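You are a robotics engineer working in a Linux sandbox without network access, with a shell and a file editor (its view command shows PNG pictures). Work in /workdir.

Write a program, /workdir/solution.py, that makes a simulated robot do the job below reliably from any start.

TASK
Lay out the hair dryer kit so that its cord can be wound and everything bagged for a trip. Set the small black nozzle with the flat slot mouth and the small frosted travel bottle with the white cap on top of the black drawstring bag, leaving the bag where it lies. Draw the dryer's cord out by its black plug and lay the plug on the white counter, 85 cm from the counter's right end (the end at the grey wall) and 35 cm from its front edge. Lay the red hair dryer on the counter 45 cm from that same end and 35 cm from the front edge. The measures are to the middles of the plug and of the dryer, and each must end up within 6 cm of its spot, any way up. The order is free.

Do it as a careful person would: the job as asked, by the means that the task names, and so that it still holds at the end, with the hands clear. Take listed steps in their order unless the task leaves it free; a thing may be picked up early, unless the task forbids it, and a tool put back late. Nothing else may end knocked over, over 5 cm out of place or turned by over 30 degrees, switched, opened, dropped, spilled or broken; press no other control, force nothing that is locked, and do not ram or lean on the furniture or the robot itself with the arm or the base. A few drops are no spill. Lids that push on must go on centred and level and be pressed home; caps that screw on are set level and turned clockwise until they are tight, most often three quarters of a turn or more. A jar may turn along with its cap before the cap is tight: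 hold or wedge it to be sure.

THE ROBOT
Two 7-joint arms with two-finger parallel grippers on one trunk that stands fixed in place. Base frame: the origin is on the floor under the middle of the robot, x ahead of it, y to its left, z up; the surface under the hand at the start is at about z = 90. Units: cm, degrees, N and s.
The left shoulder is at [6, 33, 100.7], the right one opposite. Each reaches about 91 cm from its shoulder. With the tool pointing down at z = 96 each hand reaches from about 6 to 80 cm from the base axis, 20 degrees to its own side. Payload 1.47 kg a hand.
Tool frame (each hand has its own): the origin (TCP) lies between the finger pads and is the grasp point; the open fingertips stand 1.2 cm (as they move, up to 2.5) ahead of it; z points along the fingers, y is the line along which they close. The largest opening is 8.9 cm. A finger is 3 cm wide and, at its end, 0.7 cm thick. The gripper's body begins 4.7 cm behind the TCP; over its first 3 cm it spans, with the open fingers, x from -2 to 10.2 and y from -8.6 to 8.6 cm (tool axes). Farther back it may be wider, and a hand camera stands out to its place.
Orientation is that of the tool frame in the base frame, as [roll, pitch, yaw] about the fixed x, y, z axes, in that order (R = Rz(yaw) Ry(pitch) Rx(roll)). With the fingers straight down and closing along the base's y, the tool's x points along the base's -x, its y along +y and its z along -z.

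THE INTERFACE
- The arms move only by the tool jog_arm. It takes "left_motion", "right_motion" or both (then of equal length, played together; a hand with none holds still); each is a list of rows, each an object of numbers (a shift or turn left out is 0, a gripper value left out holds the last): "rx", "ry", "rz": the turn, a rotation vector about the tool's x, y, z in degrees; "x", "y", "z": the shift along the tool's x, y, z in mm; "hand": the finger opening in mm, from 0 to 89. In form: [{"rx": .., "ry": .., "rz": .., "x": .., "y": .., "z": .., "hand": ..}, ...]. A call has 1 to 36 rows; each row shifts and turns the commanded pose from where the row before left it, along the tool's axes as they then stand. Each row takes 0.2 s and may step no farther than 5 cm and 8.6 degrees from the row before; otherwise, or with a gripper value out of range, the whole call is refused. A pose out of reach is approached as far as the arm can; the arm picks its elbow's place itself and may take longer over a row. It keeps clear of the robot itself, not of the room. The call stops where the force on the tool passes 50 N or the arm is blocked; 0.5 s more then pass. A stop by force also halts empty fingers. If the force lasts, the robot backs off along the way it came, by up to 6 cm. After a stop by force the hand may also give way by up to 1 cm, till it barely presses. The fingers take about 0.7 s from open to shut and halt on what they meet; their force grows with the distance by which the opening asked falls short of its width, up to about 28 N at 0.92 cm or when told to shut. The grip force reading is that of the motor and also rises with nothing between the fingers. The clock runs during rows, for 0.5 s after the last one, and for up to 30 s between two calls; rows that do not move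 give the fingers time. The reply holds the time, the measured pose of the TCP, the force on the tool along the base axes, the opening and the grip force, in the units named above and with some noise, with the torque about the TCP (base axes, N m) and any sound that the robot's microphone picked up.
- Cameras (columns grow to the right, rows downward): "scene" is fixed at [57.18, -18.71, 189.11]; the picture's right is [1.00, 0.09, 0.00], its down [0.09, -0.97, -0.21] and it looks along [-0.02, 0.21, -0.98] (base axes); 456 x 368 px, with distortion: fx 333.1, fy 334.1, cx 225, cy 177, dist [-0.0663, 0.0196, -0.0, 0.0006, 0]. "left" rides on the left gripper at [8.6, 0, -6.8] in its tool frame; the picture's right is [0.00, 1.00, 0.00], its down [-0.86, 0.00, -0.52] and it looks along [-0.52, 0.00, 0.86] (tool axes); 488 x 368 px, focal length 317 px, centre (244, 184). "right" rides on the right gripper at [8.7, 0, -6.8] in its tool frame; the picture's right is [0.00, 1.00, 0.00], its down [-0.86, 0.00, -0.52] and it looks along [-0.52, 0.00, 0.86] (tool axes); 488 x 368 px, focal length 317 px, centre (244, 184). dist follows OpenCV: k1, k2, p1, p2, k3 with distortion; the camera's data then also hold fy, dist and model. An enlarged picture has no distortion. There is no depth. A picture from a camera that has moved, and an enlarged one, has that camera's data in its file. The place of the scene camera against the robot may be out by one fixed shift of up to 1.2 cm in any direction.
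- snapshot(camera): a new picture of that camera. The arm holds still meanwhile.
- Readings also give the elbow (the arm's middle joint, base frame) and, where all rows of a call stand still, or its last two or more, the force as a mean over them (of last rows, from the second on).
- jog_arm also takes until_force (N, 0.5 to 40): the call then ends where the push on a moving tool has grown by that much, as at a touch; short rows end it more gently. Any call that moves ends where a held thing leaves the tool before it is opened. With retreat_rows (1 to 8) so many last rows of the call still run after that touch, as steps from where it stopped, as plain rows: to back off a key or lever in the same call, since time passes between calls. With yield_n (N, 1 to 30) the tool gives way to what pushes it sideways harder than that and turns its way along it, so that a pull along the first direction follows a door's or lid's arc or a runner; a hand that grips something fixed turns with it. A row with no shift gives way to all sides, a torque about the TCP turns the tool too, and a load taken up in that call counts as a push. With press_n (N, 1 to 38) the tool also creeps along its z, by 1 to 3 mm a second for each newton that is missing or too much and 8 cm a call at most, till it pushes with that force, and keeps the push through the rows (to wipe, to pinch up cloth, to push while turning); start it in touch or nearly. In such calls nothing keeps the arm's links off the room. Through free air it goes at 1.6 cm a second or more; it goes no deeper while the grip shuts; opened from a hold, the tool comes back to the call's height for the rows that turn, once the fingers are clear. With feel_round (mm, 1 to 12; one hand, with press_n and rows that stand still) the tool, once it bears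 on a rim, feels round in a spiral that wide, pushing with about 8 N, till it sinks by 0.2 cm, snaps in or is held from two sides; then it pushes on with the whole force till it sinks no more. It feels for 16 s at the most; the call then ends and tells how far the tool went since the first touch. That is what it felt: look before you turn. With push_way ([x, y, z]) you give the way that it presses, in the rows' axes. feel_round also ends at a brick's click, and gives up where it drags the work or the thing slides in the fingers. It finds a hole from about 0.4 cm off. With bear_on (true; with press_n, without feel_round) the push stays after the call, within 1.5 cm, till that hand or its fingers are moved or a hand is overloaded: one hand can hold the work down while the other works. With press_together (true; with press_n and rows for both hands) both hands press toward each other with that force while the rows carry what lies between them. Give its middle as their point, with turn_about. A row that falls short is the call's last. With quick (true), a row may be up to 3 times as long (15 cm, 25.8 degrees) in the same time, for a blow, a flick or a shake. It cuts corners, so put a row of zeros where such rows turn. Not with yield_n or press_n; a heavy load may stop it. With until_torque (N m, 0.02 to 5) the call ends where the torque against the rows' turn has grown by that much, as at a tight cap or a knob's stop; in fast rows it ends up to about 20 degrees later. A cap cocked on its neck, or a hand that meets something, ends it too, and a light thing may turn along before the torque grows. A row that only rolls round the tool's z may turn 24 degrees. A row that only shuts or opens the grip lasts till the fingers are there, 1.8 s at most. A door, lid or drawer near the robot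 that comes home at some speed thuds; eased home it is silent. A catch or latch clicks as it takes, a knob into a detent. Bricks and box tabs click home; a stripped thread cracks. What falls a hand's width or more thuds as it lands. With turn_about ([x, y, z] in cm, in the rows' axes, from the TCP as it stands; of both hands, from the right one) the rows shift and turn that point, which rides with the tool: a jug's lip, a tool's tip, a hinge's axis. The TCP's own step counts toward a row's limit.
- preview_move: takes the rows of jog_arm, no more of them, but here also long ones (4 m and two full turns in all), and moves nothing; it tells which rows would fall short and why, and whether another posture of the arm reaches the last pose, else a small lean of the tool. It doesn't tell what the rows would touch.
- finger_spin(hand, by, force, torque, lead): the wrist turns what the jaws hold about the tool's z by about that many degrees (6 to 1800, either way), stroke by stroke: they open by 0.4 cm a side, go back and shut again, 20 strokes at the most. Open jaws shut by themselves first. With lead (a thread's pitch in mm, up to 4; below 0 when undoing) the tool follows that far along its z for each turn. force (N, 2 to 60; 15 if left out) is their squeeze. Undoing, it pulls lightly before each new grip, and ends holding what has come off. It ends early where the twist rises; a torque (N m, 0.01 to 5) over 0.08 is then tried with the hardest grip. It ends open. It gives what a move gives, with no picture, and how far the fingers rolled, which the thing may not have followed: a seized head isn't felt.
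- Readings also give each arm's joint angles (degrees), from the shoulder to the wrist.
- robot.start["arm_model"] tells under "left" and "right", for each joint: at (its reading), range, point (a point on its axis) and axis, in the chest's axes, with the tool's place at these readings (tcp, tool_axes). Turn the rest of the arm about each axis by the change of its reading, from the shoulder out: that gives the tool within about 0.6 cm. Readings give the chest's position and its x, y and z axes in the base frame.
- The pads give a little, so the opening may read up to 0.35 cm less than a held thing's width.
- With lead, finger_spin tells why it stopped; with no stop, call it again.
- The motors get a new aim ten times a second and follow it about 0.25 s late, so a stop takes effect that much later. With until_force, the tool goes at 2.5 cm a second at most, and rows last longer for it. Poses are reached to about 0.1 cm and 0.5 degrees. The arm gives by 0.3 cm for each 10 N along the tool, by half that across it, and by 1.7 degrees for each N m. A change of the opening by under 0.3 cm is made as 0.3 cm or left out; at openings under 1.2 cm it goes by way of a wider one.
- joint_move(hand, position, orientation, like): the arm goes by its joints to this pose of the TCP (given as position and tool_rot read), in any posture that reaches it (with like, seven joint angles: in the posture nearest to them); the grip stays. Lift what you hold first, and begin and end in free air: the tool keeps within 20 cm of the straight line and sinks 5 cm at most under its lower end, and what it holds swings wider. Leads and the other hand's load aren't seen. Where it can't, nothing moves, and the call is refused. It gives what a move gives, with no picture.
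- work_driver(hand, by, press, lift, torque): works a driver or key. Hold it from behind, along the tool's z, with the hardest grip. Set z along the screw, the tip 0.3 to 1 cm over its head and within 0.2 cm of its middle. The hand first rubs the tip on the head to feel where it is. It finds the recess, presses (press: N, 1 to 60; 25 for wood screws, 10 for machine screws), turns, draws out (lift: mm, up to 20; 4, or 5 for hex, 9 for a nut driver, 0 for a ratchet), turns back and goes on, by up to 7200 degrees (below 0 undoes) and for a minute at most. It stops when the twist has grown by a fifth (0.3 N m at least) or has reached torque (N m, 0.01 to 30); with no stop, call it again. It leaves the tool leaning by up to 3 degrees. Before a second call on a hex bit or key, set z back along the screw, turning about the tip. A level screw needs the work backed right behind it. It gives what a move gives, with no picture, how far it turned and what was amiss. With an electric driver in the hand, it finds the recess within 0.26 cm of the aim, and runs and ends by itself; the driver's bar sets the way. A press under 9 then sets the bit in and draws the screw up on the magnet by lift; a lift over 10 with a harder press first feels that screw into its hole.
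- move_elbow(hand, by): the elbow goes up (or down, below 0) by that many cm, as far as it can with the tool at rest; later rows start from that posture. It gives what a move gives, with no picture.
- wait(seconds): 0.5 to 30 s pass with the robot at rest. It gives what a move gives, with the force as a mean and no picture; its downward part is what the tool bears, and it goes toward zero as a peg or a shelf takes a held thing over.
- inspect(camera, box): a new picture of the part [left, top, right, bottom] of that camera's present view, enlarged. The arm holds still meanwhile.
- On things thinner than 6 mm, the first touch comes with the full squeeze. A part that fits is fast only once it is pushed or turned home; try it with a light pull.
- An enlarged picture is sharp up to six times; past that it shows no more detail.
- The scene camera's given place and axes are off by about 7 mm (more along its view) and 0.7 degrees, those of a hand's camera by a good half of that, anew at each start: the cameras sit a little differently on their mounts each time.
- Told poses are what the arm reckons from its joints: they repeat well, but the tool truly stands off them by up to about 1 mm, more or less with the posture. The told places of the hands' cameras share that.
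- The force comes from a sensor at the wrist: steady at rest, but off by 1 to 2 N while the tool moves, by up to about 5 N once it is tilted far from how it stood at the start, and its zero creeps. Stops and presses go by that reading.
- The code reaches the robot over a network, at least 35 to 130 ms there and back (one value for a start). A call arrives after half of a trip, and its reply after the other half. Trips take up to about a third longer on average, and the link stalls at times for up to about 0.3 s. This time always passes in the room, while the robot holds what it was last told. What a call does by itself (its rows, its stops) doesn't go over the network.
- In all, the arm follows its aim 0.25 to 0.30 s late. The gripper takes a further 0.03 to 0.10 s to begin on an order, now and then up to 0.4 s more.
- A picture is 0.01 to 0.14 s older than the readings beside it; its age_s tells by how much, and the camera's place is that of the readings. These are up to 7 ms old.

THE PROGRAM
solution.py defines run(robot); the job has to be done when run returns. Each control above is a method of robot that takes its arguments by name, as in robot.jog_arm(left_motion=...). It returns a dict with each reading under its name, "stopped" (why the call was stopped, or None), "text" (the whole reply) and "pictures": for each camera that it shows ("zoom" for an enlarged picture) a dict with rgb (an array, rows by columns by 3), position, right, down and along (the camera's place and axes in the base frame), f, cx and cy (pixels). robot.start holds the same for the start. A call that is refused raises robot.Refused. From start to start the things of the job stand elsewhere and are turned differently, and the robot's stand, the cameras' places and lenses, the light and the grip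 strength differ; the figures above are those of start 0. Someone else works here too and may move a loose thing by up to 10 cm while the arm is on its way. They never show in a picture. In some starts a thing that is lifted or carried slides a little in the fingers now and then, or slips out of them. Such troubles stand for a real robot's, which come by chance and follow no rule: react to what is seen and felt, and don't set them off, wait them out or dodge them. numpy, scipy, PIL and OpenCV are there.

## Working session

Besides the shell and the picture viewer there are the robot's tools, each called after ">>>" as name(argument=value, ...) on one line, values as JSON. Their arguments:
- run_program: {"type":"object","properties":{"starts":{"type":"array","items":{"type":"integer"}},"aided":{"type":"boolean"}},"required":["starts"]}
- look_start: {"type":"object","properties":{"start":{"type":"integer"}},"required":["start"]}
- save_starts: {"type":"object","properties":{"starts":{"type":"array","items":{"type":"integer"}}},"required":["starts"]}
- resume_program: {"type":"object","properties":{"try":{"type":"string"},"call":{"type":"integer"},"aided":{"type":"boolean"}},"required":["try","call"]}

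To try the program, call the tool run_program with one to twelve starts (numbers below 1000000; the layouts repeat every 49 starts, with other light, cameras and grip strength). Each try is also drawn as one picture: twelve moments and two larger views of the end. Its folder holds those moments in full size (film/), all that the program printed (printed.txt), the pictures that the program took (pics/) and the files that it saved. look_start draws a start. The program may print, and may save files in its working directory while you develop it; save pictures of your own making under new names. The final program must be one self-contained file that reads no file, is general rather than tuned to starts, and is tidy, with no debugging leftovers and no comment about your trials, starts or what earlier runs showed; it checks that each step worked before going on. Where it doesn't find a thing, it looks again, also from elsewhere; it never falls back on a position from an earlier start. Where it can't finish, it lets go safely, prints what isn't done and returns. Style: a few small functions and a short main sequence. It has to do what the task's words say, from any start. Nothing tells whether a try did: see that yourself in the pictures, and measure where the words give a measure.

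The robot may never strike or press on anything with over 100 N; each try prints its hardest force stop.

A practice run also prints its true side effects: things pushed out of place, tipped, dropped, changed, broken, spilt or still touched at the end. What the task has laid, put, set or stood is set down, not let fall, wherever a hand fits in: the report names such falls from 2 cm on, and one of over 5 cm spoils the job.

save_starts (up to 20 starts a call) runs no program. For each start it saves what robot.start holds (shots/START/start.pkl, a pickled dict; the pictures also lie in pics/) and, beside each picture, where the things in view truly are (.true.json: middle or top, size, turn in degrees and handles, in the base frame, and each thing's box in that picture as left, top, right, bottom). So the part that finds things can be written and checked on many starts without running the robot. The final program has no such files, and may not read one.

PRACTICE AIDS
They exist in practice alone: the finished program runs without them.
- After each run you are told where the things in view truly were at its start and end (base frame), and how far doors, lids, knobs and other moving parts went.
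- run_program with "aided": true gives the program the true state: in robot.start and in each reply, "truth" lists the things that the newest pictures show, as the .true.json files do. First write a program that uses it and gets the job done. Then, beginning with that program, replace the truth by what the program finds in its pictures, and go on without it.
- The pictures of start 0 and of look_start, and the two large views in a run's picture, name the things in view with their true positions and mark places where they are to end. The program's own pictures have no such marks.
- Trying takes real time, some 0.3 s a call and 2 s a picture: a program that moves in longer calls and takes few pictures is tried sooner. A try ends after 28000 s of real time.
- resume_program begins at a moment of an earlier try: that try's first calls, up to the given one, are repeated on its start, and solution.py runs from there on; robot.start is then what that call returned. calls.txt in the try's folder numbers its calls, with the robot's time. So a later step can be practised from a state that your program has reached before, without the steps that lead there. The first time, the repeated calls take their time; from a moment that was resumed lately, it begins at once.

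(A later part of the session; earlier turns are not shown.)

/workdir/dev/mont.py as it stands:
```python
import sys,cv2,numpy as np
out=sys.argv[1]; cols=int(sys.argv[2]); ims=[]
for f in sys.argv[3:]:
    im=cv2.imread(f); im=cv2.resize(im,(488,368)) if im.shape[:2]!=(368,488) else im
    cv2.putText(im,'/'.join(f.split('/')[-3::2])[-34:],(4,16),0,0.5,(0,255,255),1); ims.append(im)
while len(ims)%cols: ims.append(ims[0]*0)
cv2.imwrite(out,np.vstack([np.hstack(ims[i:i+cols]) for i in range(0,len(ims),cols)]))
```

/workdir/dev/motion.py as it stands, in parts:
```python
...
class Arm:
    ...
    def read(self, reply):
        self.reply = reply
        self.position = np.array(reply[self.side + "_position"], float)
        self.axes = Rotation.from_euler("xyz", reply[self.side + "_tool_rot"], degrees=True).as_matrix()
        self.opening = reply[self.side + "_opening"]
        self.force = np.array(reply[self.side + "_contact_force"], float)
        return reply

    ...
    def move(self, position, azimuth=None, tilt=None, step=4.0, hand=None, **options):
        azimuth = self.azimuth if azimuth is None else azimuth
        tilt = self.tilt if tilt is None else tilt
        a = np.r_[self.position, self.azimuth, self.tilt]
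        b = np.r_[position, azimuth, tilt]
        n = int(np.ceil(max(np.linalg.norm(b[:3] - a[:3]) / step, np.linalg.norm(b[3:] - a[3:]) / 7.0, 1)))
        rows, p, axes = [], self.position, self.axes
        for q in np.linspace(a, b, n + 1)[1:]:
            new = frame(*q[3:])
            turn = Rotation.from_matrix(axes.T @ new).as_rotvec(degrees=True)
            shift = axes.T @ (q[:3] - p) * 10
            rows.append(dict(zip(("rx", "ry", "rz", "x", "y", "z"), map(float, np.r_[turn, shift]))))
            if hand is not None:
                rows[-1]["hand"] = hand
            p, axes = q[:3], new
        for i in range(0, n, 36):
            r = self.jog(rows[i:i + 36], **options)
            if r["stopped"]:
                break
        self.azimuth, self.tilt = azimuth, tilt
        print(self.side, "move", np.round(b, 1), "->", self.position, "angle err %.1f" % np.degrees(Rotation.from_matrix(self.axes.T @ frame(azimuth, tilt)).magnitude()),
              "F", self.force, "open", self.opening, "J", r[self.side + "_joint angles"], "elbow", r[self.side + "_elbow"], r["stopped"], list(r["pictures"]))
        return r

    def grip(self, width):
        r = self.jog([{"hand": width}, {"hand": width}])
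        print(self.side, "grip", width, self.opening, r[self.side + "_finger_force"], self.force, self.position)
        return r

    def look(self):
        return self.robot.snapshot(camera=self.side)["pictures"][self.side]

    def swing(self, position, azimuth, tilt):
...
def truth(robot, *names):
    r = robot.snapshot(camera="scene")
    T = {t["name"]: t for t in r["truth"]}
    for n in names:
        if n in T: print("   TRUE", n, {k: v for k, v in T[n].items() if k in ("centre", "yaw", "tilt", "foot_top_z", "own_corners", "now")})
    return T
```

```bash
cd /workdir; cut -c1-210 runs/005_start0/printed.txt | head -34; ls runs/005_start0/pics/*left.png | tr '\n' ' '; python3 dev/mont.py pics/m.png 4 $(ls runs/005_start0/pics/*left.png | grep -v 000_ | sed -n '1p;3p;5p;7p;8p;11p;13p;15p')
```

```text
right swing [35, -35, 125] 0 31 -> [ 34.98 -35.07 124.99] [-4.2, -51.3, -1.1, 121.0, 1.9, 79.4, -4.9] None 3.3
left swing [np.float64(35.9), np.float64(29.7), 118] -10 40 -> [ 35.9   29.74 117.96] [5.8, -63.5, -1.2, 143.4, 2.7, 60.4, -5.7] None 6.8
left move [ 37.9  30.8 103.9 -10.   40. ] -> [ 37.96  30.78 103.96] angle err 0.3 F [-0.2  0.6  0.1] open 8.88 J [5.3, -66.5, -4.0, 168.0, 2.1, 38.5, -9.0] elbow [-18.61, 35.71, 117.2] None []
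left move [ 43.6  29.8  97.  -10.   40. ] -> [43.51 29.8  96.9 ] angle err 0.4 F [-0.2  0.3 -0.2] open 8.88 J [8.2, -42.2, -4.7, 169.9, 3.2, 12.6, -9.5] elbow [-9.6, 35.69, 125.91] None []
left grip 30 4.12 28.1 [0.  0.4 1. ] [43.53 29.81 97.01]
left move [ 43.6  29.8 100.5 -10.   40. ] -> [ 43.56  29.77 100.41] angle err 0.2 F [-0.2  0.1 -0.1] open 4.12 J [7.8, -46.2, -4.3, 165.9, 3.1, 20.6, -8.9] elbow [-11.31, 35.8, 124.7] None []
[-0.2, 0.2, -0.5]
   TRUE travel bottle {'centre': [43.9, 29.7, 98.6], 'yaw': -49.0, 'tilt': 0, 'foot_top_z': [93.4, 103.7]}
left move [ 62.   15.  100.5 -20.   40. ] -> [ 62.22  15.03 100.55] angle err 0.5 F [ 0.   0.5 -0.2] open 4.12 J [16.5, 1.0, 1.4, 127.7, 4.8, 11.2, -6.0] elbow [11.49, 31.21, 129.88] None []
left move [ 75.2   9.1 100.5 -20.   40. ] -> [ 75.17   9.09 100.52] angle err 0.3 F [-0.2  0.8 -0.1] open 4.12 J [18.7, 26.8, 0.4, 92.3, 1.6, 21.2, -2.3] elbow [22.91, 27.2, 124.51] None []
left move [ 75.2   9.1  99.  -20.   40. ] -> [75.18  9.17 99.04] angle err 0.3 F [-0.2  0.3 -0.3] open 4.12 J [18.7, 27.5, 0.4, 94.1, 1.4, 18.2, -2.3] elbow [23.18, 27.19, 124.31] None []
left move [ 75.2   9.1  98.5 -20.   40. ] -> [75.2   9.06 98.36] angle err 0.2 F [-0.3  0.5 -0.4] open 4.12 J [18.6, 28.1, 0.6, 93.9, 1.6, 18.2, -2.4] elbow [23.49, 27.11, 124.1] None []
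left move [ 75.2   9.1  98.2 -20.   40. ] -> [75.15  9.15 98.24] angle err 0.2 F [-0.2  0.3 -0.6] open 4.12 J [18.4, 28.1, 0.7, 94.2, 1.6, 18.0, -2.5] elbow [23.51, 27.13, 124.1] None []
left move [ 75.2   9.1  97.9 -20.   40. ] -> [75.18  9.11 97.81] angle err 0.3 F [ 0.   0.2 -0.2] open 4.12 J [18.7, 28.4, 0.4, 94.7, 1.4, 16.6, -2.3] elbow [23.6, 27.0, 124.01] None []
left move [ 75.2   9.1  97.6 -20.   40. ] -> [75.21  9.1  97.56] angle err 0.3 F [ 0.   0.3 -0.6] open 4.12 J [18.7, 28.6, 0.4, 94.9, 1.4, 16.4, -2.3] elbow [23.6, 27.0, 123.9] None []
left move [ 75.2   9.1  97.3 -20.   40. ] -> [75.21  9.11 97.34] angle err 0.7 F [-0.1  0.   0.1] open 4.12 J [18.5, 28.8, 0.6, 94.8, 1.8, 16.5, -2.0] elbow [23.72, 27.0, 123.81] None []
left move [ 75.2   9.1  97.1 -20.   40. ] -> [75.23  9.1  97.14] angle err 0.2 F [0.3 0.2 0.8] open 4.12 J [18.4, 29.0, 0.7, 94.7, 1.6, 16.5, -2.5] elbow [23.8, 27.0, 123.82] None []
   TRUE travel bottle {'centre': [75.5, 9.0, 95.2], 'yaw': -59.0, 'tilt': 0, 'foot_top_z': [90.1, 100.4]}
   TRUE drawstring bag {'centre': [75.1, 0.2, 91.2], 'own_corners': [[63.7, 16.1, 90.1], [72.9, -11.5, 91.5], [75.8, -12.0, 92.0], [82.2, 15.0, 94.6]]}
left grip 50 5.04 0.2 [0.3 0.3 0. ] [75.21  9.11 97.1 ]
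left grip 70 7.04 0.0 [0.4 0.4 0.1] [75.2   9.11 97.11]
   TRUE travel bottle {'centre': [75.6, 9.1, 95.3], 'yaw': -59.0, 'tilt': 0, 'foot_top_z': [90.1, 100.4]}
   TRUE drawstring bag {'centre': [75.1, 0.2, 91.2], 'own_corners': [[63.7, 16.1, 90.1], [72.9, -11.5, 91.5], [75.8, -12.0, 92.0], [82.2, 15.0, 94.6]]}
left move [ 69.2  11.3 104.8 -20.   40. ] -> [ 69.12  11.3  104.68] angle err 0.3 F [0.  0.4 0.1] open 7.04 J [18.3, 12.0, 0.6, 106.7, 1.4, 21.1, -2.3] elbow [16.59, 29.4, 128.3] None []
   TRUE travel bottle {'centre': [75.6, 9.1, 95.3], 'yaw': -59.0, 'tilt': 0, 'foot_top_z': [90.1, 100.4]}
   TRUE drawstring bag {'centre': [75.1, 0.2, 91.2], 'own_corners': [[63.7, 16.1, 90.1], [72.9, -11.5, 91.5], [75.8, -12.0, 92.0], [82.2, 15.0, 94.6]]}
left move [ 48.6  -3.5 110.    8.   35. ] -> [ 48.58  -3.47 110.04] angle err 0.3 F [0.1 0.  0.3] open 8.84 J [42.6, 0.5, 8.3, 104.0, -34.3, 60.3, 71.9] elbow [9.49, 28.69, 129.99] None []
left move [ 48.9  -4.  100.3   8.   35. ] -> [ 48.91  -4.01 100.31] angle err 0.3 F [-0.2  0.   0.1] open 8.84 J [41.9, 5.1, 8.1, 113.3, -41.1, 49.2, 82.3] elbow [11.31, 27.2, 129.4] None []
left move [52.3 -3.5 95.4  8.  35. ] -> [52.37 -3.56 95.41] angle err 0.3 F [-0.4  0.4  0.3] open 8.84 J [39.9, 11.8, 6.0, 112.8, -45.2, 42.4, 84.1] elbow [14.2, 25.41, 128.31] None []
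left grip 50 6.36 28.0 [0.3 0.1 0.8] [52.34 -3.54 95.39]
left move [52.3 -3.5 98.9  8.  35. ] -> [52.33 -3.54 98.9 ] angle err 0.3 F [ 0.2  0.2 -0.3] open 6.36 J [39.6, 9.4, 6.9, 110.5, -41.7, 46.2, 79.8] elbow [13.29, 26.21, 128.79] None []
   TRUE concentrator nozzle {'centre': [52.6, -3.5, 96.3], 'yaw': 98.0, 'tilt': 0, 'foot_top_z': [93.5, 99.1]}
left move [ 70.8   3.1  98.9 -30.   35. ] -> [70.65  3.14 99.  ] angle err 0.7 F [-0.2  0.2 -0.4] open 6.36 J [7.8, 26.3, 19.2, 94.6, -10.2, 25.2, 0.7] elbow [23.01, 28.9, 124.81] None []
left move [ 70.8   3.1  95.1 -30.   35. ] -> [70.68  3.18 95.53] angle err 0.3 F [-0.2  0.7  0.5] open 6.36 J [8.3, 28.9, 18.3, 96.2, -11.3, 21.7, 0.8] elbow [24.07, 28.69, 124.0] stopped in row 13 (left hand):
runs/005_start0/pics/000_left.png runs/005_start0/pics/005_left.png runs/005_start0/pics/007_left.png runs/005_start0/pics/009_left.png runs/005_start0/pics/012_left.png runs/005_start0/pics/017_left.png runs/005_start0/pics/038_left.png runs/005_start0/pics/041_left.png runs/005_start0/pics/044_left.png runs/005_start0/pics/046_left.png runs/005_start0/pics/048_left.png runs/005_start0/pics/051_left.png runs/005_start0/pics/053_left.png runs/005_start0/pics/056_left.png runs/005_start0/pics/061_left.png runs/005_start0/pics/063_left.png 
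```

View /workdir/pics/m.png

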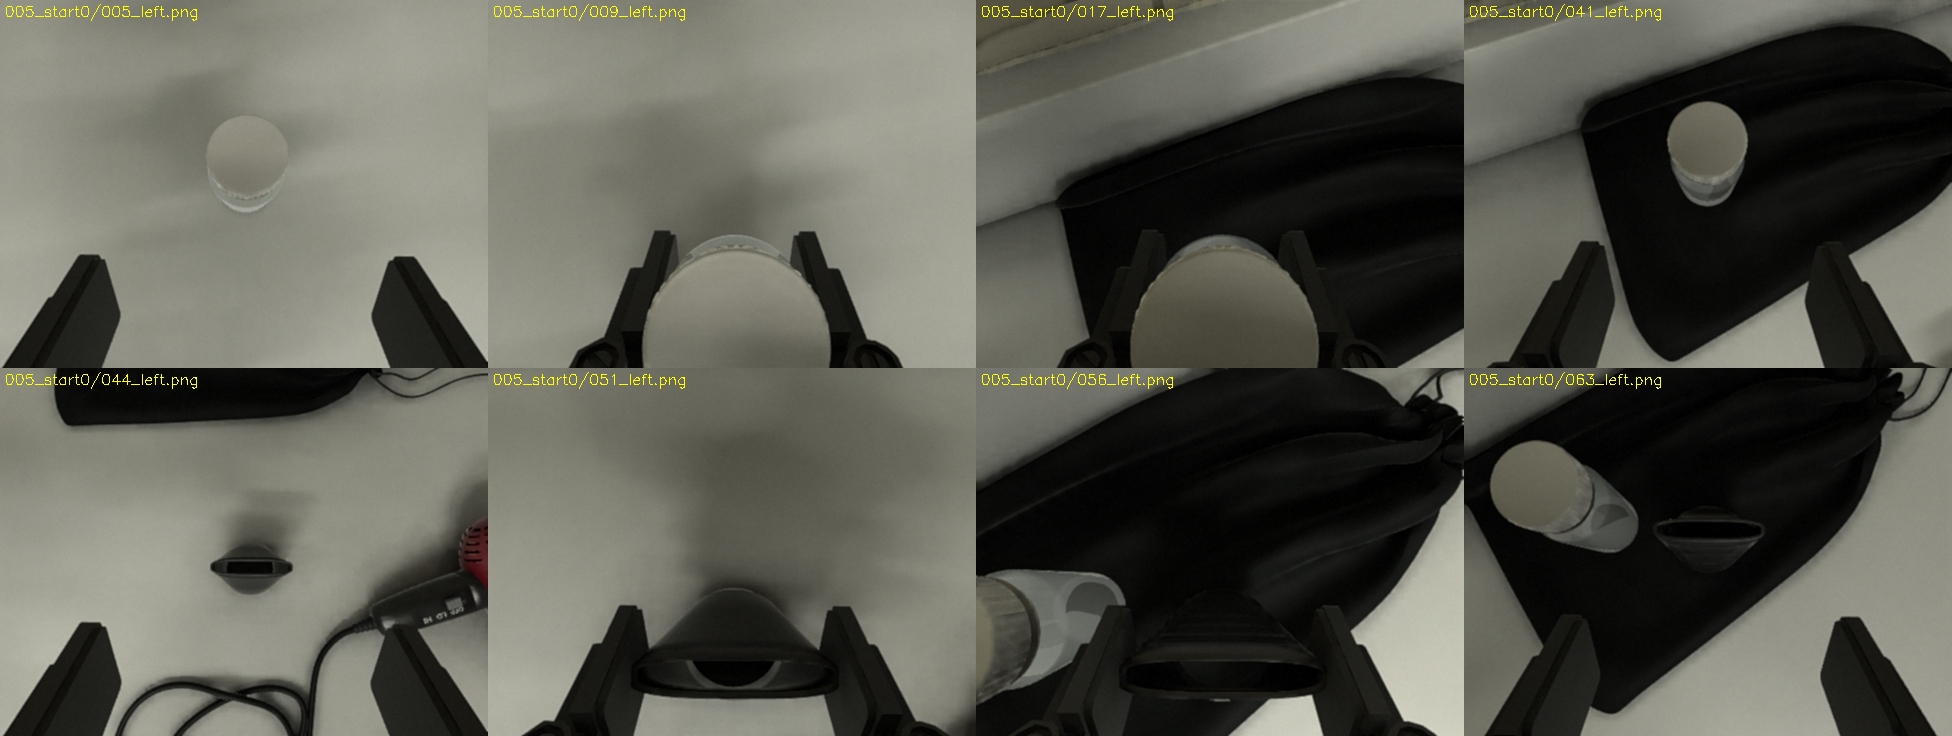

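```bash
cd /workdir; cat > dev/cam.py <<'E'
import json, cv2, numpy as np
def load(png):
    p = json.load(open(png[:-4] + '.json'))
    for k in ('position', 'right', 'down', 'along'): p[k] = np.array(p[k])
    p['rgb'] = cv2.imread(png)[:, :, ::-1].copy()
    return p
def project(p, pts):
    d = np.asarray(pts, float) - p['position']
    z = d @ p['along']; x = d @ p['right'] / z; y = d @ p['down'] / z
    if 'dist' in p:
        k1, k2, p1, p2, k3 = p['dist']; r = x * x + y * y; g = 1 + k1 * r + k2 * r * r + k3 * r ** 3
        x, y = x * g + 2 * p1 * x * y + p2 * (r + 2 * x * x), y * g + p1 * (r + 2 * y * y) + 2 * p2 * x * y
    return np.stack([p['cx'] + p['f'] * x, p['cy'] + p.get('fy', p['f']) * y], -1)
def top(p, x0, x1, y0, y1, z, k, gamma=1):
    X, Y = np.meshgrid(np.arange(x1, x0, -1 / k), np.arange(y1, y0, -1 / k), indexing='ij')
    uv = project(p, np.stack([X, Y, X * 0 + z], -1)).astype('f4')
    im = cv2.remap(p['rgb'], uv[..., 0], uv[..., 1], cv2.INTER_CUBIC)[:, :, ::-1]
    im = (255 * (im / 255) ** gamma).astype('u1').copy()
    for x in range(int(np.ceil(x0 / 5)) * 5, int(x1) + 1, 5):
        r = int((x1 - x) * k); im[min(r, len(im) - 1), ::3] = (0, 255, 0); cv2.putText(im, str(x), (0, r), 0, .4, (0, 255, 255))
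    for y in range(int(np.ceil(y0 / 5)) * 5, int(y1) + 1, 5):
        c = int((y1 - y) * k); im[::3, min(c, im.shape[1] - 1)] = (0, 255, 0); cv2.putText(im, str(y), (c, 10), 0, .4, (0, 255, 255))
    return im
E
python3 - <<'E'
import sys; sys.path.insert(0,'dev')
from cam import *
d='runs/004_start0/pics/'
a=top(load(d+'005_right.png'),38,60,-36,-10,93.3,20)
b=top(load(d+'007_right.png'),5,49,-65,-15,90,10)
c=top(load(d+'019_left.png'),60,88,-14,20,90.3,440/28,0.45)
e=top(load(d+'024_left.png'),22,36,0,12,91,440/14,0.6)
cv2.imwrite('pics/m.png',np.hstack([x[:440] for x in (a,b,c,e)]))
E
```

```text
(no output)
```

View /workdir/pics/m.png

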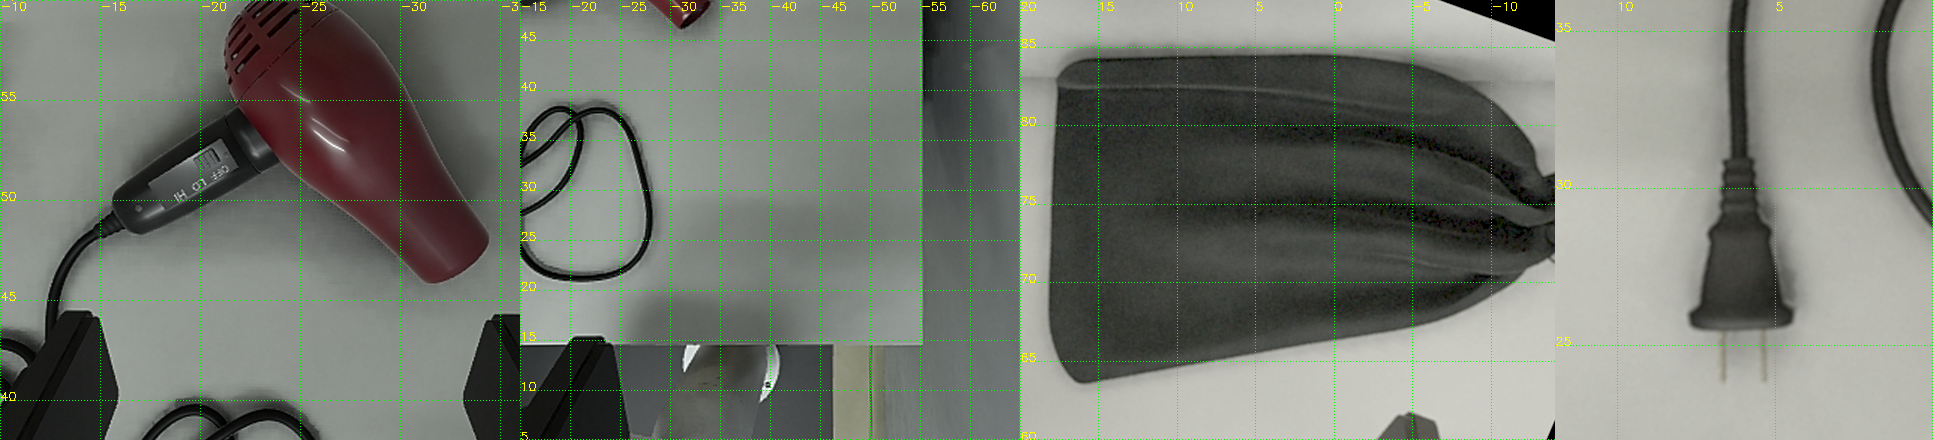

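```bash
cd /workdir; sed -i 's/"J", r\[self.side + "_joint angles"\], "elbow", r\[self.side + "_elbow"\], r\["stopped"\], list(r\["pictures"\]))/"J", np.round(r[self.side + "_joint angles"]).astype(int), (r["stopped"] or "")[:60])/' dev/motion.py
cat dev/motion.py > solution.py; cat >> solution.py <<'E'

def run(robot):
    L, R = Arm(robot, "left"), Arm(robot, "right")
    T = {t["name"]: t for t in robot.start["truth"]}
    R.swing([35, -35, 125], 0, 31)
    p = np.array(T["hair dryer plug"]["centre"]) + [-0.6, 0, 0]
    L.swing([p[0], p[1], 112], 0, 0)
    L.move([p[0], p[1], 101], hand=55); L.look()
    L.move([p[0], p[1], 92.8], step=2); L.look()
    L.grip(0); L.look()
    L.move([p[0], p[1], 95], step=1); L.look()
    truth(robot, "hair dryer plug")
    g = p + [22.4 + 0.6, 24, 0]
    L.move([g[0], g[1], 95], -107, step=2); L.look()
    truth(robot, "hair dryer plug", "hair dryer")
    L.move([g[0], g[1], 92.6], step=0.4, until_force=3)
    truth(robot, "hair dryer plug")
    L.grip(50); L.move([g[0], g[1], 102]); L.look()
    truth(robot, "hair dryer plug")
    L.move([g[0] - 10, g[1] + 10, 120])
    d = np.array(T["hair dryer"]["centre"]) - [50, -23.6, 0]
    for name, xy, az, z in (("handle", [52.0, -20.2], 120 - 180, 93.4), ("barrel", [51.7, -28.7], 40, 94.0)):
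        x, y = xy + d[:2]
        R.move([x, y, 106], az, 0, hand=88); R.look()
        R.move([x, y, z], step=2, until_force=8); R.look()
        R.grip(0); truth(robot, "hair dryer", "hair dryer switch")
        R.move([x, y, z + 3], step=0.7); R.look()
        r = robot.wait(seconds=2); print(r["right_contact_force"], r["right_ft_torque"], r["right_opening"])
        truth(robot, "hair dryer", "hair dryer switch")
        if name == "barrel":
            y += 13.6
            R.move([x, y, z + 3], step=2)
            truth(robot, "hair dryer", "hair dryer switch")
        R.move([x, y, z], step=0.7)
        R.grip(88); R.move([x, y, 106])
        truth(robot, "hair dryer", "hair dryer switch", "hair dryer plug")
    R.move([35, -35, 125], 0, 31)
    robot.wait(seconds=10)
    truth(robot, "hair dryer", "hair dryer switch", "hair dryer plug")
E
```

```text
(no output)
```

>>> run_program(starts=[6], aided=true)

```text
start 6: the program ran to its end; ended at 79 s after 54 calls; force stops 0; side effects: none; picture: runs/006_start6/film.png
truly, at the start (base frame, cm): concentrator nozzle middle [38.9, 15.6, 92.8], turned -73.0 degrees; drawstring bag middle [75.2, 0.2, 91.2], its own corners [[63.8, 16.1, 90.1], [72.9, -11.4, 91.5], [75.8, -11.9, 92.0], [82.2, 15.0, 94.6]], 58% lying open; travel bottle middle [55.7, -5.4, 95.1], turned -64.0 degrees; hair dryer plug middle [27.6, 6.0, 90.9], turned 92.0 degrees; white counter top [49.0, 11.0, 90.0], turned -90.0 degrees; hair dryer middle [50.0, -23.6, 92.1], turned 130.0 degrees; lid middle [55.7, -5.4, 99.8], turned -64.0 degrees; hair dryer cord middle [34.1, -11.6, 90.5]; hair dryer switch middle [52.0, -20.1, 94.2], slid to 0.0 (shut 0.0, open 2.2)
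truly, at the end (base frame, cm): concentrator nozzle middle [53.1, 23.2, 92.8], turned -130.0 degrees; drawstring bag middle [75.2, 0.2, 91.2], its own corners [[63.8, 16.1, 90.1], [72.9, -11.4, 91.5], [75.8, -11.9, 92.0], [82.2, 15.0, 94.6]], 58% lying open; travel bottle middle [55.9, -5.3, 95.1], turned -65.0 degrees; hair dryer plug middle [40.1, 19.7, 90.8], turned 60.0 degrees; white counter top [49.0, 11.0, 90.0], turned -90.0 degrees; hair dryer middle [50.0, -10.1, 92.5], turned 129.0 degrees; lid middle [55.9, -5.3, 99.8], turned -65.0 degrees; hair dryer switch middle [52.2, -6.8, 94.7], slid to 0.0 (shut 0.0, open 2.2)
truly, parts that move: hair dryer switch slides from 0 (shut) to 22 (open) mm: 0 at the start, 0 to 0 on the way, 0 at the end; fan wheel turns from 0 (shut) to 360 (open) degrees: -0.1 at the start, -0.2 to -0 on the way, -0 at the end
 -> [ 52.02 -20.23  93.41] angle err 0.2 F [ 0.5  0.2 -1.7] open 3.56 J [-20   4  36 118  -3  58  78] 
right grip 88 8.75 0.1 [0.1 0.1 0.2] [ 52.04 -20.21  93.46]
right move [ 52.  -20.2 106.  -60.    0. ] -> [ 51.9  -20.17 105.93] angle err 0.3 F [-0.2  0.  -0.4] open 8.75 J [-20  -1  35 103   0  78  75] 
   TRUE hair dryer {'centre': [49.9, -23.7, 92.1], 'yaw': 129.0, 'tilt': 98, 'foot_top_z': [85.5, 98.7]}
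   TRUE hair dryer switch {'centre': [52.0, -20.2, 94.2], 'now': 0.0}
   TRUE hair dryer plug {'centre': [40.3, 19.8, 90.9], 'yaw': 59.0, 'tilt': 93, 'foot_top_z': [89.8, 91.9]}
right move [ 51.7 -28.7 106.   40.    0. ] -> [ 51.78 -28.67 105.96] angle err 0.3 F [0.1 0.1 0.2] open 8.75 J [-21  -4  25 106   2  78 -36] 
right move [ 51.7 -28.7  94.   40.    0. ] -> [ 51.75 -28.73  93.99] angle err 0.3 F [0.1 0.1 0.2] open 8.75 J [-19   0  25 122   0  59 -35] 
right grip 0 6.37 27.7 [ 0.1 -0.1  0.3] [ 51.75 -28.71  94.03]
   TRUE hair dryer {'centre': [49.9, -23.7, 92.1], 'yaw': 129.0, 'tilt': 98, 'foot_top_z': [85.5, 98.7]}
right move [ 51.7 -28.7  97.   40.    0. ] -> [ 51.63 -28.75  96.96] angle err 0.5 F [ 0.   0.  -2.9] open 6.37 J [-19  -2  24 119   1  63 -35] 
[0.0, 0.1, -2.8] [-0.13, 0.02, 0.0] 6.37
   TRUE hair dryer {'centre': [49.8, -23.8, 94.9], 'yaw': 129.0, 'tilt': 98, 'foot_top_z': [88.3, 101.6]}
right move [ 51.7 -15.1  97.   40.    0. ] -> [ 51.74 -15.05  97.08] angle err 0.4 F [-0.1 -0.5 -2.9] open 6.37 J [-10   5  32 112  -2  64 -17] 
   TRUE hair dryer {'centre': [49.9, -10.1, 95.2], 'yaw': 129.0, 'tilt': 98, 'foot_top_z': [88.6, 101.8]}
right move [ 51.7 -15.1  94.   40.    0. ] -> [ 51.75 -15.09  94.05] angle err 0.6 F [ 0.4 -1.1 -0.6] open 6.37 J [ -9   6  32 115  -3  60 -16] 
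right grip 88 8.75 0.1 [-0.1  0.   0.2] [ 51.73 -15.1   94.04]
right move [ 51.7 -15.1 106.   40.    0. ] -> [ 51.68 -15.13 106.03] angle err 0.2 F [ 0.2 -0.2  0. ] open 8.75 J [ -9   3  31  99  -1  79 -18] 
   TRUE hair dryer {'centre': [50.0, -10.1, 92.5], 'yaw': 129.0, 'tilt': 98, 'foot_top_z': [86.6, 98.4]}
   TRUE hair dryer plug {'centre': [40.1, 19.7, 90.8], 'yaw': 60.0, 'tilt': 94, 'foot_top_z': [89.6, 92.0]}
right move [ 35 -35 125   0  31] -> [ 34.97 -34.92 124.97] angle err 0.3 F [ 0.4 -0.5  0. ] open 8.75 J [-21 -52   6 121  13  81 -15] 
   TRUE hair dryer {'centre': [50.0, -10.1, 92.5], 'yaw': 129.0, 'tilt': 98, 'foot_top_z': [86.6, 98.4]}
   TRUE hair dryer plug {'centre': [40.1, 19.7, 90.8], 'yaw': 60.0, 'tilt': 94, 'foot_top_z': [89.6, 92.0]}
```

```bash
cd /workdir; d=$(ls -d runs/* | tail -1); cut -c1-170 $d/printed.txt | head -24;  python3 dev/mont.py pics/m.png 4 $(ls $d/pics/*left.png $d/pics/*right.png | grep -v 000_ | sed -n '1p;3p;5p;6p;7p;9p;12p') $(ls $d/pics/*scene.png | tail -1)
```

```text
right swing [35, -35, 125] 0 31 -> [ 34.98 -34.98 125.  ] [-6.3, -51.1, -0.1, 120.8, 3.2, 79.7, -6.1] None 3.5
left swing [np.float64(27.0), np.float64(6.0), 112] 0 0 -> [ 27.04   5.99 112.02] [48.1, -25.2, 3.0, 116.0, 1.2, 89.2, 50.6] None 8.0
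left move [ 27.   6. 101.   0.   0.] -> [ 26.95   5.98 101.02] angle err 0.4 F [-0.3 -0.2  0.4] open 5.47 J [ 49 -26   2 135   1  72  52] 
left move [27.   6.  92.8  0.   0. ] -> [26.96  5.96 92.8 ] angle err 0.4 F [-0.2  0.4 -0.1] open 5.47 J [ 49 -22   3 146   2  57  50] 
left grip 0 3.35 27.9 [-0.2  0.4 -0.1] [26.96  5.98 92.8 ]
left move [27.  6. 95.  0.  0.] -> [27.    6.   94.98] angle err 0.3 F [-0.5 -0.2 -0.3] open 3.35 J [ 48 -24   4 143   2  61  51] 
   TRUE hair dryer plug {'centre': [27.7, 6.0, 93.0], 'yaw': 93.0, 'tilt': 93, 'foot_top_z': [92.0, 94.1]}
left move [  50.   30.   95. -107.    0.] -> [50.11 29.87 94.96] angle err 0.2 F [-0.5 -0.5 -0.4] open 3.35 J [  50   -6  -45  124   -5   60 -100] 
   TRUE hair dryer plug {'centre': [50.0, 29.3, 93.0], 'yaw': -14.0, 'tilt': 93, 'foot_top_z': [92.0, 94.1]}
   TRUE hair dryer {'centre': [50.0, -23.6, 92.1], 'yaw': 130.0, 'tilt': 98, 'foot_top_z': [85.5, 98.7]}
left move [  50.    30.    92.6 -107.     0. ] -> [50.04 30.04 92.81] angle err 0.1 F [-0.6 -0.2  1.1] open 3.35 J [  50   -4  -46  127   -3   56 -101] stopped in row 6 (
   TRUE hair dryer plug {'centre': [49.9, 29.4, 90.9], 'yaw': -14.0, 'tilt': 93, 'foot_top_z': [89.8, 91.9]}
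left grip 50 5.0 0.0 [-0.4 -0.1  0.5] [50.04 30.04 92.81]
left move [  50.   30.  102. -107.    0.] -> [ 49.94  29.97 102.01] angle err 0.2 F [ 0.   0.2 -0.2] open 5.0 J [ 49 -10 -42 116  -7  71 -97] 
   TRUE hair dryer plug {'centre': [40.9, 20.6, 90.9], 'yaw': 61.0, 'tilt': 93, 'foot_top_z': [89.8, 92.0]}
left move [  40.   40.  120. -107.    0.] -> [ 39.91  39.83 120.02] angle err 0.4 F [-0.6 -0.7 -0.1] open 5.0 J [  44  -28  -36   97  -17  105 -100] 
right move [ 52.  -20.2 106.  -60.    0. ] -> [ 52.01 -20.19 106.04] angle err 0.2 F [-0.3 -0.1  0.4] open 8.89 J [-22   0  38 102   0  78  75] 
right move [ 52.  -20.2  93.4 -60.    0. ] -> [ 51.96 -20.12  93.38] angle err 0.2 F [-0.1  0.1  0. ] open 8.89 J [-20   4  37 118  -3  58  78] 
right grip 0 3.56 28.3 [0.5 0.9 0.6] [ 52.01 -20.16  93.43]
   TRUE hair dryer {'centre': [49.9, -23.7, 92.1], 'yaw': 130.0, 'tilt': 98, 'foot_top_z': [85.5, 98.7]}
   TRUE hair dryer switch {'centre': [51.9, -20.2, 94.2], 'now': 0.0}
right move [ 52.  -20.2  96.4 -60.    0. ] -> [ 52.01 -20.19  96.29] angle err 0.3 F [ 0.1  0.2 -2.9] open 3.56 J [-20   2  37 115  -2  63  77] 
[-0.2, 0.3, -2.9] [0.08, 0.0, -0.01] 3.56
   TRUE hair dryer {'centre': [49.9, -23.7, 95.0], 'yaw': 130.0, 'tilt': 98, 'foot_top_z': [88.4, 101.6]}
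```

View /workdir/pics/m.png

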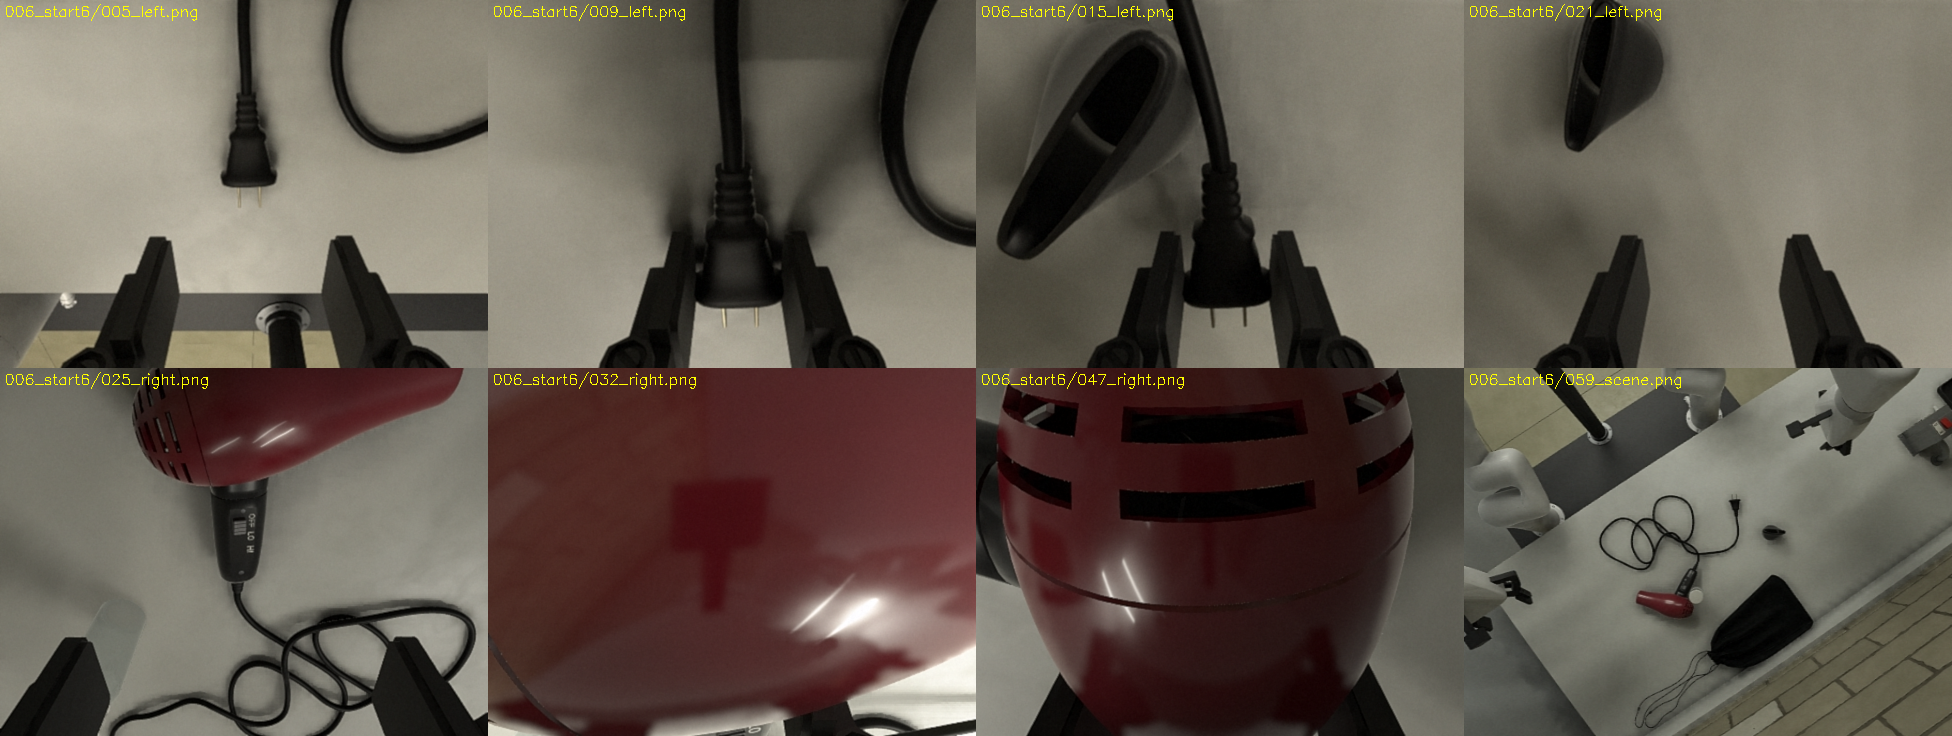

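```bash
cd /workdir; tail -3 runs/005_start0/calls.txt; sed -i 's/^        print(self.side, "move"/        if r["stopped"] or np.linalg.norm(b[:3] - self.position) > 0.5: print(self.side, "move"/; s/^        print(self.side, "swing".*$//' dev/motion.py
cat > dev/exp_plug.py <<'E'

def plug(robot, L, way, turn):
    T = truth(robot)
    if "hair dryer plug" not in T: T = {t["name"]: t for t in robot.snapshot(camera="left")["truth"]}
    t = T["hair dryer plug"]; a = t["yaw"] - 90
    a = (a + 180) % 360 - 180
    c = np.array(t["centre"][:2]); u = lambda a: np.array([np.cos(np.radians(a)), np.sin(np.radians(a))])
    p = c - 0.6 * u(a)
    L.move([*p, 101], a, 0, hand=55)
    L.move([*p, 92.8], step=2); L.grip(0)
    L.move([*p, 94.3], step=1)
    for q in way:
        L.move([*q, 94.3], turn, step=2); print(q, np.round(robot.wait(seconds=1.5)["left_contact_force"], 2)); truth(robot, "hair dryer")
    L.move([*q, 92.6], step=0.4, until_force=3)
    L.grip(50); L.move([*q, 104]); L.move([35, 50, 115])
    truth(robot, "hair dryer plug")
    robot.wait(seconds=10)
    truth(robot, "hair dryer plug")

def dryer(robot, R, to, turn):
    x, y = 52.0, -20.2
    R.move([x, y, 106], 120, 0, hand=70); R.move([x, y, 93.4], step=2); R.grip(0)
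    R.move([x, y, 95.5], step=1)
    c, s = np.cos(np.radians(turn)), np.sin(np.radians(turn))
    x, y = np.array(to) + np.array([[c, -s], [s, c]]) @ [2, 3.4]
    R.move([x, y, 95.5], 120 + turn, step=2)
    R.move([x, y, 93.0], step=0.5, until_force=6); R.grip(70); R.move([x, y, 106]); R.move([35, -35, 125], 0, 31)
    truth(robot, "hair dryer", "hair dryer plug", "hair dryer switch")

def run(robot):
    L, R = Arm(robot, "left"), Arm(robot, "right")
    L.swing([35, 35, 115], 0, 0); R.azimuth, R.tilt = 0, 31
    MAIN
E
cat dev/motion.py > solution.py; sed 's/MAIN/dryer(robot, R, [50, -10], 0); plug(robot, L, [(50,30),(54,40),(57,48),(50,30)], -35)/' dev/exp_plug.py >> solution.py
```

```text
57 51.7 s snapshot
58 62.2 s wait
59 62.3 s snapshot
```

>>> resume_program(try="005_start0", call=59, aided=true)

```text
start 0: the program ran to its end; ended at 126 s after 35 calls; force stops 0; side effects: none; picture: runs/007_start0/film.png
truly, at the start (base frame, cm): concentrator nozzle middle [52.6, -3.5, 92.8], turned 98.0 degrees; drawstring bag middle [75.2, 0.2, 91.2], its own corners [[63.8, 16.1, 90.1], [72.9, -11.5, 91.5], [75.8, -12.0, 92.0], [82.2, 15.0, 94.6]], 58% lying open; travel bottle middle [43.9, 29.7, 95.1], turned -49.0 degrees; hair dryer plug middle [27.6, 6.0, 90.9], turned 92.0 degrees; white counter top [49.0, 11.0, 90.0], turned -90.0 degrees; hair dryer middle [50.0, -23.6, 92.1], turned 130.0 degrees; lid middle [43.9, 29.7, 99.8], turned -49.0 degrees; hair dryer cord middle [34.1, -11.6, 90.5]; hair dryer switch middle [52.0, -20.1, 94.2], slid to 0.0 (shut 0.0, open 2.2)
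truly, at the end (base frame, cm): concentrator nozzle middle [70.9, 3.1, 92.9], turned 60.0 degrees; drawstring bag middle [75.0, 0.0, 91.2], its own corners [[63.3, 15.3, 90.1], [72.9, -11.5, 91.5], [75.8, -12.0, 92.0], [82.0, 15.0, 94.6]], 59% lying open; travel bottle middle [75.6, 8.9, 95.3], turned -57.0 degrees; hair dryer plug middle [51.0, 30.6, 90.9], turned 65.0 degrees; white counter top [49.0, 11.0, 90.0], turned -90.0 degrees; hair dryer middle [50.7, -9.0, 92.1], turned 116.0 degrees
truly, parts that move: hair dryer switch slides from 0 (shut) to 22 (open) mm: 0 at the start, 0 to 0 on the way, 0 at the end
right grip 0 3.56 28.1 [ 0.  -0.1  0.2] [ 52.1  -20.15  93.35]
right move [ 52.   -6.6  93.  120.    0. ] -> [52.02 -6.65 93.39] angle err 0.2 F [ 0.  -0.8 -0.9] open 3.56 J [ 34  13  -5 106   1  61 -91] stopped in row 6 (right hand): the force on the tool changed
right grip 70 6.96 0.0 [ 0.  -0.1 -0.3] [52.02 -6.64 93.38]
   TRUE hair dryer {'centre': [50.0, -10.1, 92.3], 'yaw': 131.0, 'tilt': 98, 'foot_top_z': [86.0, 98.6]}
   TRUE hair dryer plug {'centre': [23.5, 9.0, 90.8], 'yaw': 117.0, 'tilt': 93, 'foot_top_z': [89.7, 92.0]}
left grip 0 3.36 27.6 [0.2 0.3 0. ] [22.96  8.67 92.84]
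(50, 30) [-0.3  0.2 -0.8]
   TRUE hair dryer {'centre': [49.9, -10.2, 92.2], 'yaw': 131.0, 'tilt': 98, 'foot_top_z': [85.8, 98.6]}
(54, 40) [-0.4 -0.3 -0.5]
   TRUE hair dryer {'centre': [50.2, -9.7, 92.1], 'yaw': 125.0, 'tilt': 98, 'foot_top_z': [85.4, 98.8]}
(57, 48) [ 0.2  0.3 -0.8]
   TRUE hair dryer {'centre': [50.8, -8.9, 92.1], 'yaw': 115.0, 'tilt': 98, 'foot_top_z': [85.4, 98.8]}
(50, 30) [ 0.4  0.6 -0.9]
   TRUE hair dryer {'centre': [50.7, -9.0, 92.1], 'yaw': 116.0, 'tilt': 98, 'foot_top_z': [85.4, 98.8]}
left move [ 50.   30.   92.6 -35.    0. ] -> [50.1  30.04 92.84] angle err 0.4 F [ 0.3  0.7 -0.3] open 3.36 J [-13  -3  16 127   1  56 -32] stopped in row 5 (left hand): the force on the tool changed 
left grip 50 5.0 0.0 [ 0.2  0.4 -0.5] [49.99 29.99 92.87]
   TRUE hair dryer plug {'centre': [51.0, 30.6, 90.9], 'yaw': 65.0, 'tilt': 93, 'foot_top_z': [89.8, 92.0]}
   TRUE hair dryer plug {'centre': [51.0, 30.6, 90.9], 'yaw': 65.0, 'tilt': 93, 'foot_top_z': [89.8, 92.0]}
```

```bash
cd /workdir; d=$(ls -d runs/* | tail -1); python3 dev/mont.py pics/m.png 4 $(ls $d/pics/*scene.png | tail -8)
```

```text
(no output)
```

View /workdir/pics/m.png

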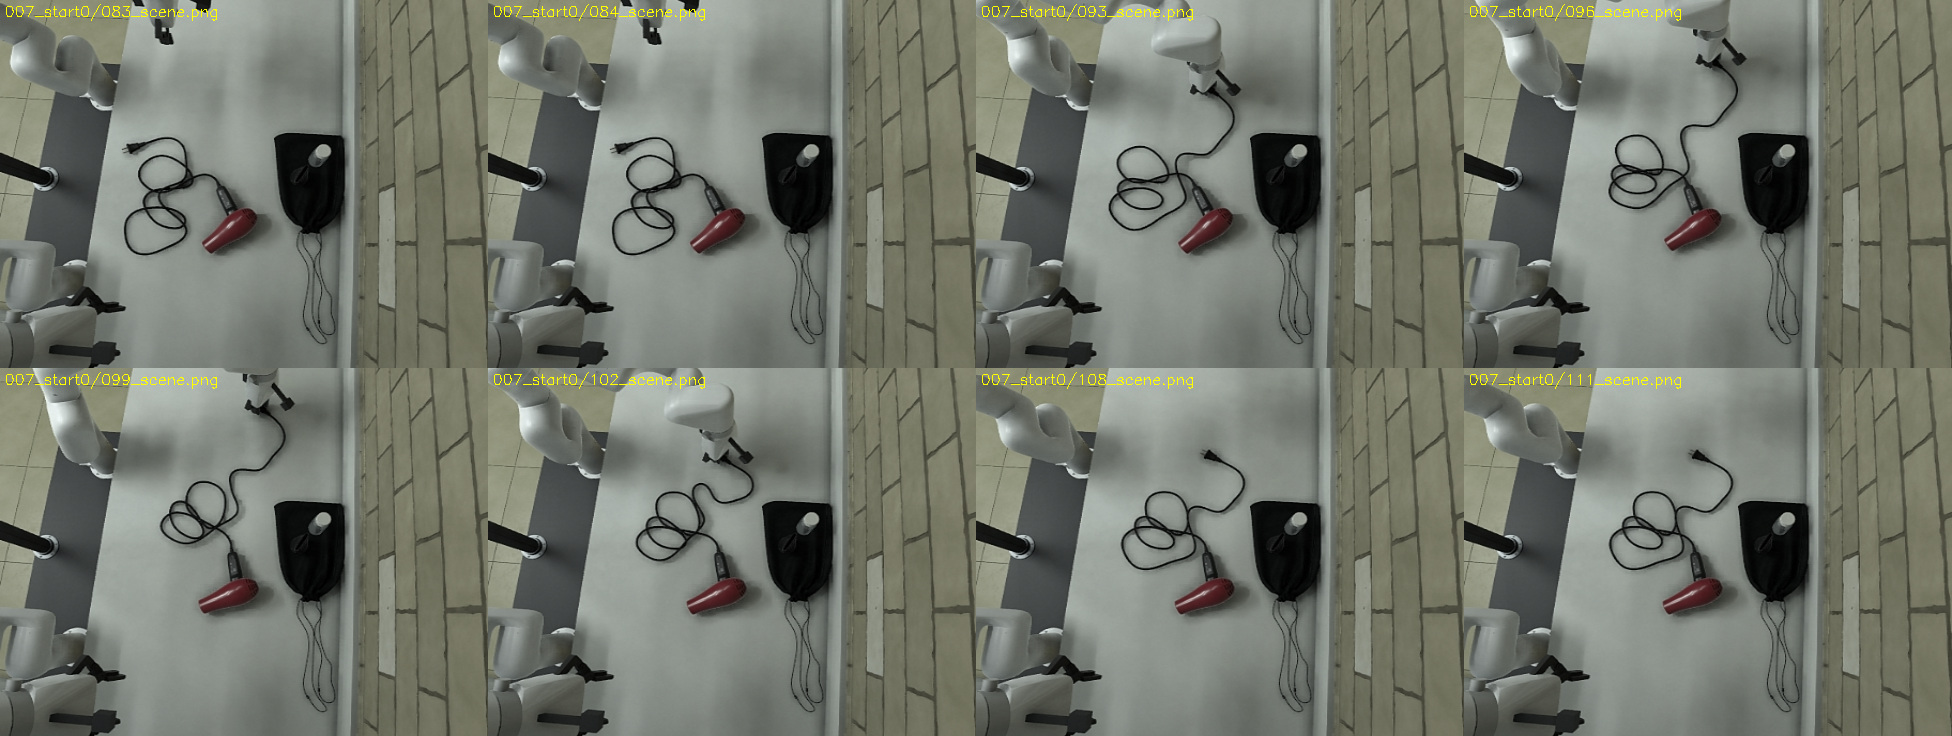

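```bash
cd /workdir; sed -i 's/^        print(self.side, "grip".*$//' dev/motion.py; cat dev/motion.py > solution.py; sed 's/MAIN/dryer(robot, R, [50, -10], -20); plug(robot, L, [(45,32),(46,46),(49.5,30)], -25)/' dev/exp_plug.py >> solution.py
```

```text
(no output)
```

>>> resume_program(try="005_start0", call=59, aided=true)

```text
start 0: the program ran to its end; ended at 122 s after 32 calls; force stops 0; side effects: none; picture: runs/008_start0/film.png
truly, at the start (base frame, cm): concentrator nozzle middle [52.6, -3.5, 92.8], turned 98.0 degrees; drawstring bag middle [75.2, 0.2, 91.2], its own corners [[63.8, 16.1, 90.1], [72.9, -11.5, 91.5], [75.8, -12.0, 92.0], [82.2, 15.0, 94.6]], 58% lying open; travel bottle middle [43.9, 29.7, 95.1], turned -49.0 degrees; hair dryer plug middle [27.6, 6.0, 90.9], turned 92.0 degrees; white counter top [49.0, 11.0, 90.0], turned -90.0 degrees; hair dryer middle [50.0, -23.6, 92.1], turned 130.0 degrees; lid middle [43.9, 29.7, 99.8], turned -49.0 degrees; hair dryer cord middle [34.1, -11.6, 90.5]; hair dryer switch middle [52.0, -20.1, 94.2], slid to 0.0 (shut 0.0, open 2.2)
truly, at the end (base frame, cm): concentrator nozzle middle [70.9, 3.1, 92.9], turned 60.0 degrees; drawstring bag middle [75.0, 0.0, 91.2], its own corners [[63.3, 15.3, 90.1], [72.9, -11.5, 91.5], [75.8, -12.0, 92.0], [82.0, 15.0, 94.6]], 59% lying open; travel bottle middle [75.6, 8.9, 95.3], turned -57.0 degrees; hair dryer plug middle [50.3, 30.5, 90.9], turned 62.0 degrees; white counter top [49.0, 11.0, 90.0], turned -90.0 degrees; hair dryer middle [49.8, -10.1, 92.2], turned 113.0 degrees; hair dryer switch middle [52.8, -7.4, 94.3], slid to 0.0 (shut 0.0, open 2.2)
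truly, parts that move: hair dryer switch slides from 0 (shut) to 22 (open) mm: 0 at the start, 0 to 0 on the way, 0 at the end
right move [ 53.   -7.5  93.  100.    0. ] -> [53.04 -7.44 93.42] angle err 0.4 F [-0.3 -0.4 -1.3] open 3.56 J [ 35  14  -7 105   2  61 -72] stopped in row 5 (right hand): the force on the tool changed
   TRUE hair dryer {'centre': [49.9, -10.0, 92.3], 'yaw': 111.0, 'tilt': 98, 'foot_top_z': [85.9, 98.6]}
   TRUE hair dryer plug {'centre': [26.7, 8.0, 90.9], 'yaw': 129.0, 'tilt': 93, 'foot_top_z': [89.8, 92.0]}
   TRUE hair dryer switch {'centre': [53.0, -7.5, 94.4], 'now': 0.0}
(45, 32) [ 0.   0.3 -0.7]
   TRUE hair dryer {'centre': [49.8, -10.1, 92.2], 'yaw': 113.0, 'tilt': 98, 'foot_top_z': [85.8, 98.6]}
(46, 46) [ 0.2  0.  -0.7]
   TRUE hair dryer {'centre': [49.8, -10.1, 92.2], 'yaw': 113.0, 'tilt': 98, 'foot_top_z': [85.8, 98.6]}
(49.5, 30) [-0.1  0.1 -0.8]
   TRUE hair dryer {'centre': [49.8, -10.1, 92.2], 'yaw': 113.0, 'tilt': 98, 'foot_top_z': [85.8, 98.6]}
left move [ 49.5  30.   92.6 -25.    0. ] -> [49.54 29.98 92.85] angle err 0.1 F [-0.2  0.   0. ] open 3.36 J [-10  -4  14 128   1  56 -22] stopped in row 5 (left hand): the force on the tool changed 
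   TRUE hair dryer plug {'centre': [50.3, 30.5, 90.9], 'yaw': 62.0, 'tilt': 93, 'foot_top_z': [89.8, 91.9]}
   TRUE hair dryer plug {'centre': [50.3, 30.5, 90.9], 'yaw': 62.0, 'tilt': 93, 'foot_top_z': [89.8, 91.9]}
```

```bash
cd /workdir; d=$(ls -d runs/* | tail -1); python3 dev/mont.py pics/m.png 4 $(ls $d/pics/*scene.png | tail -6 | sed -n '1p;3p;4p;6p')
```

```text
(no output)
```

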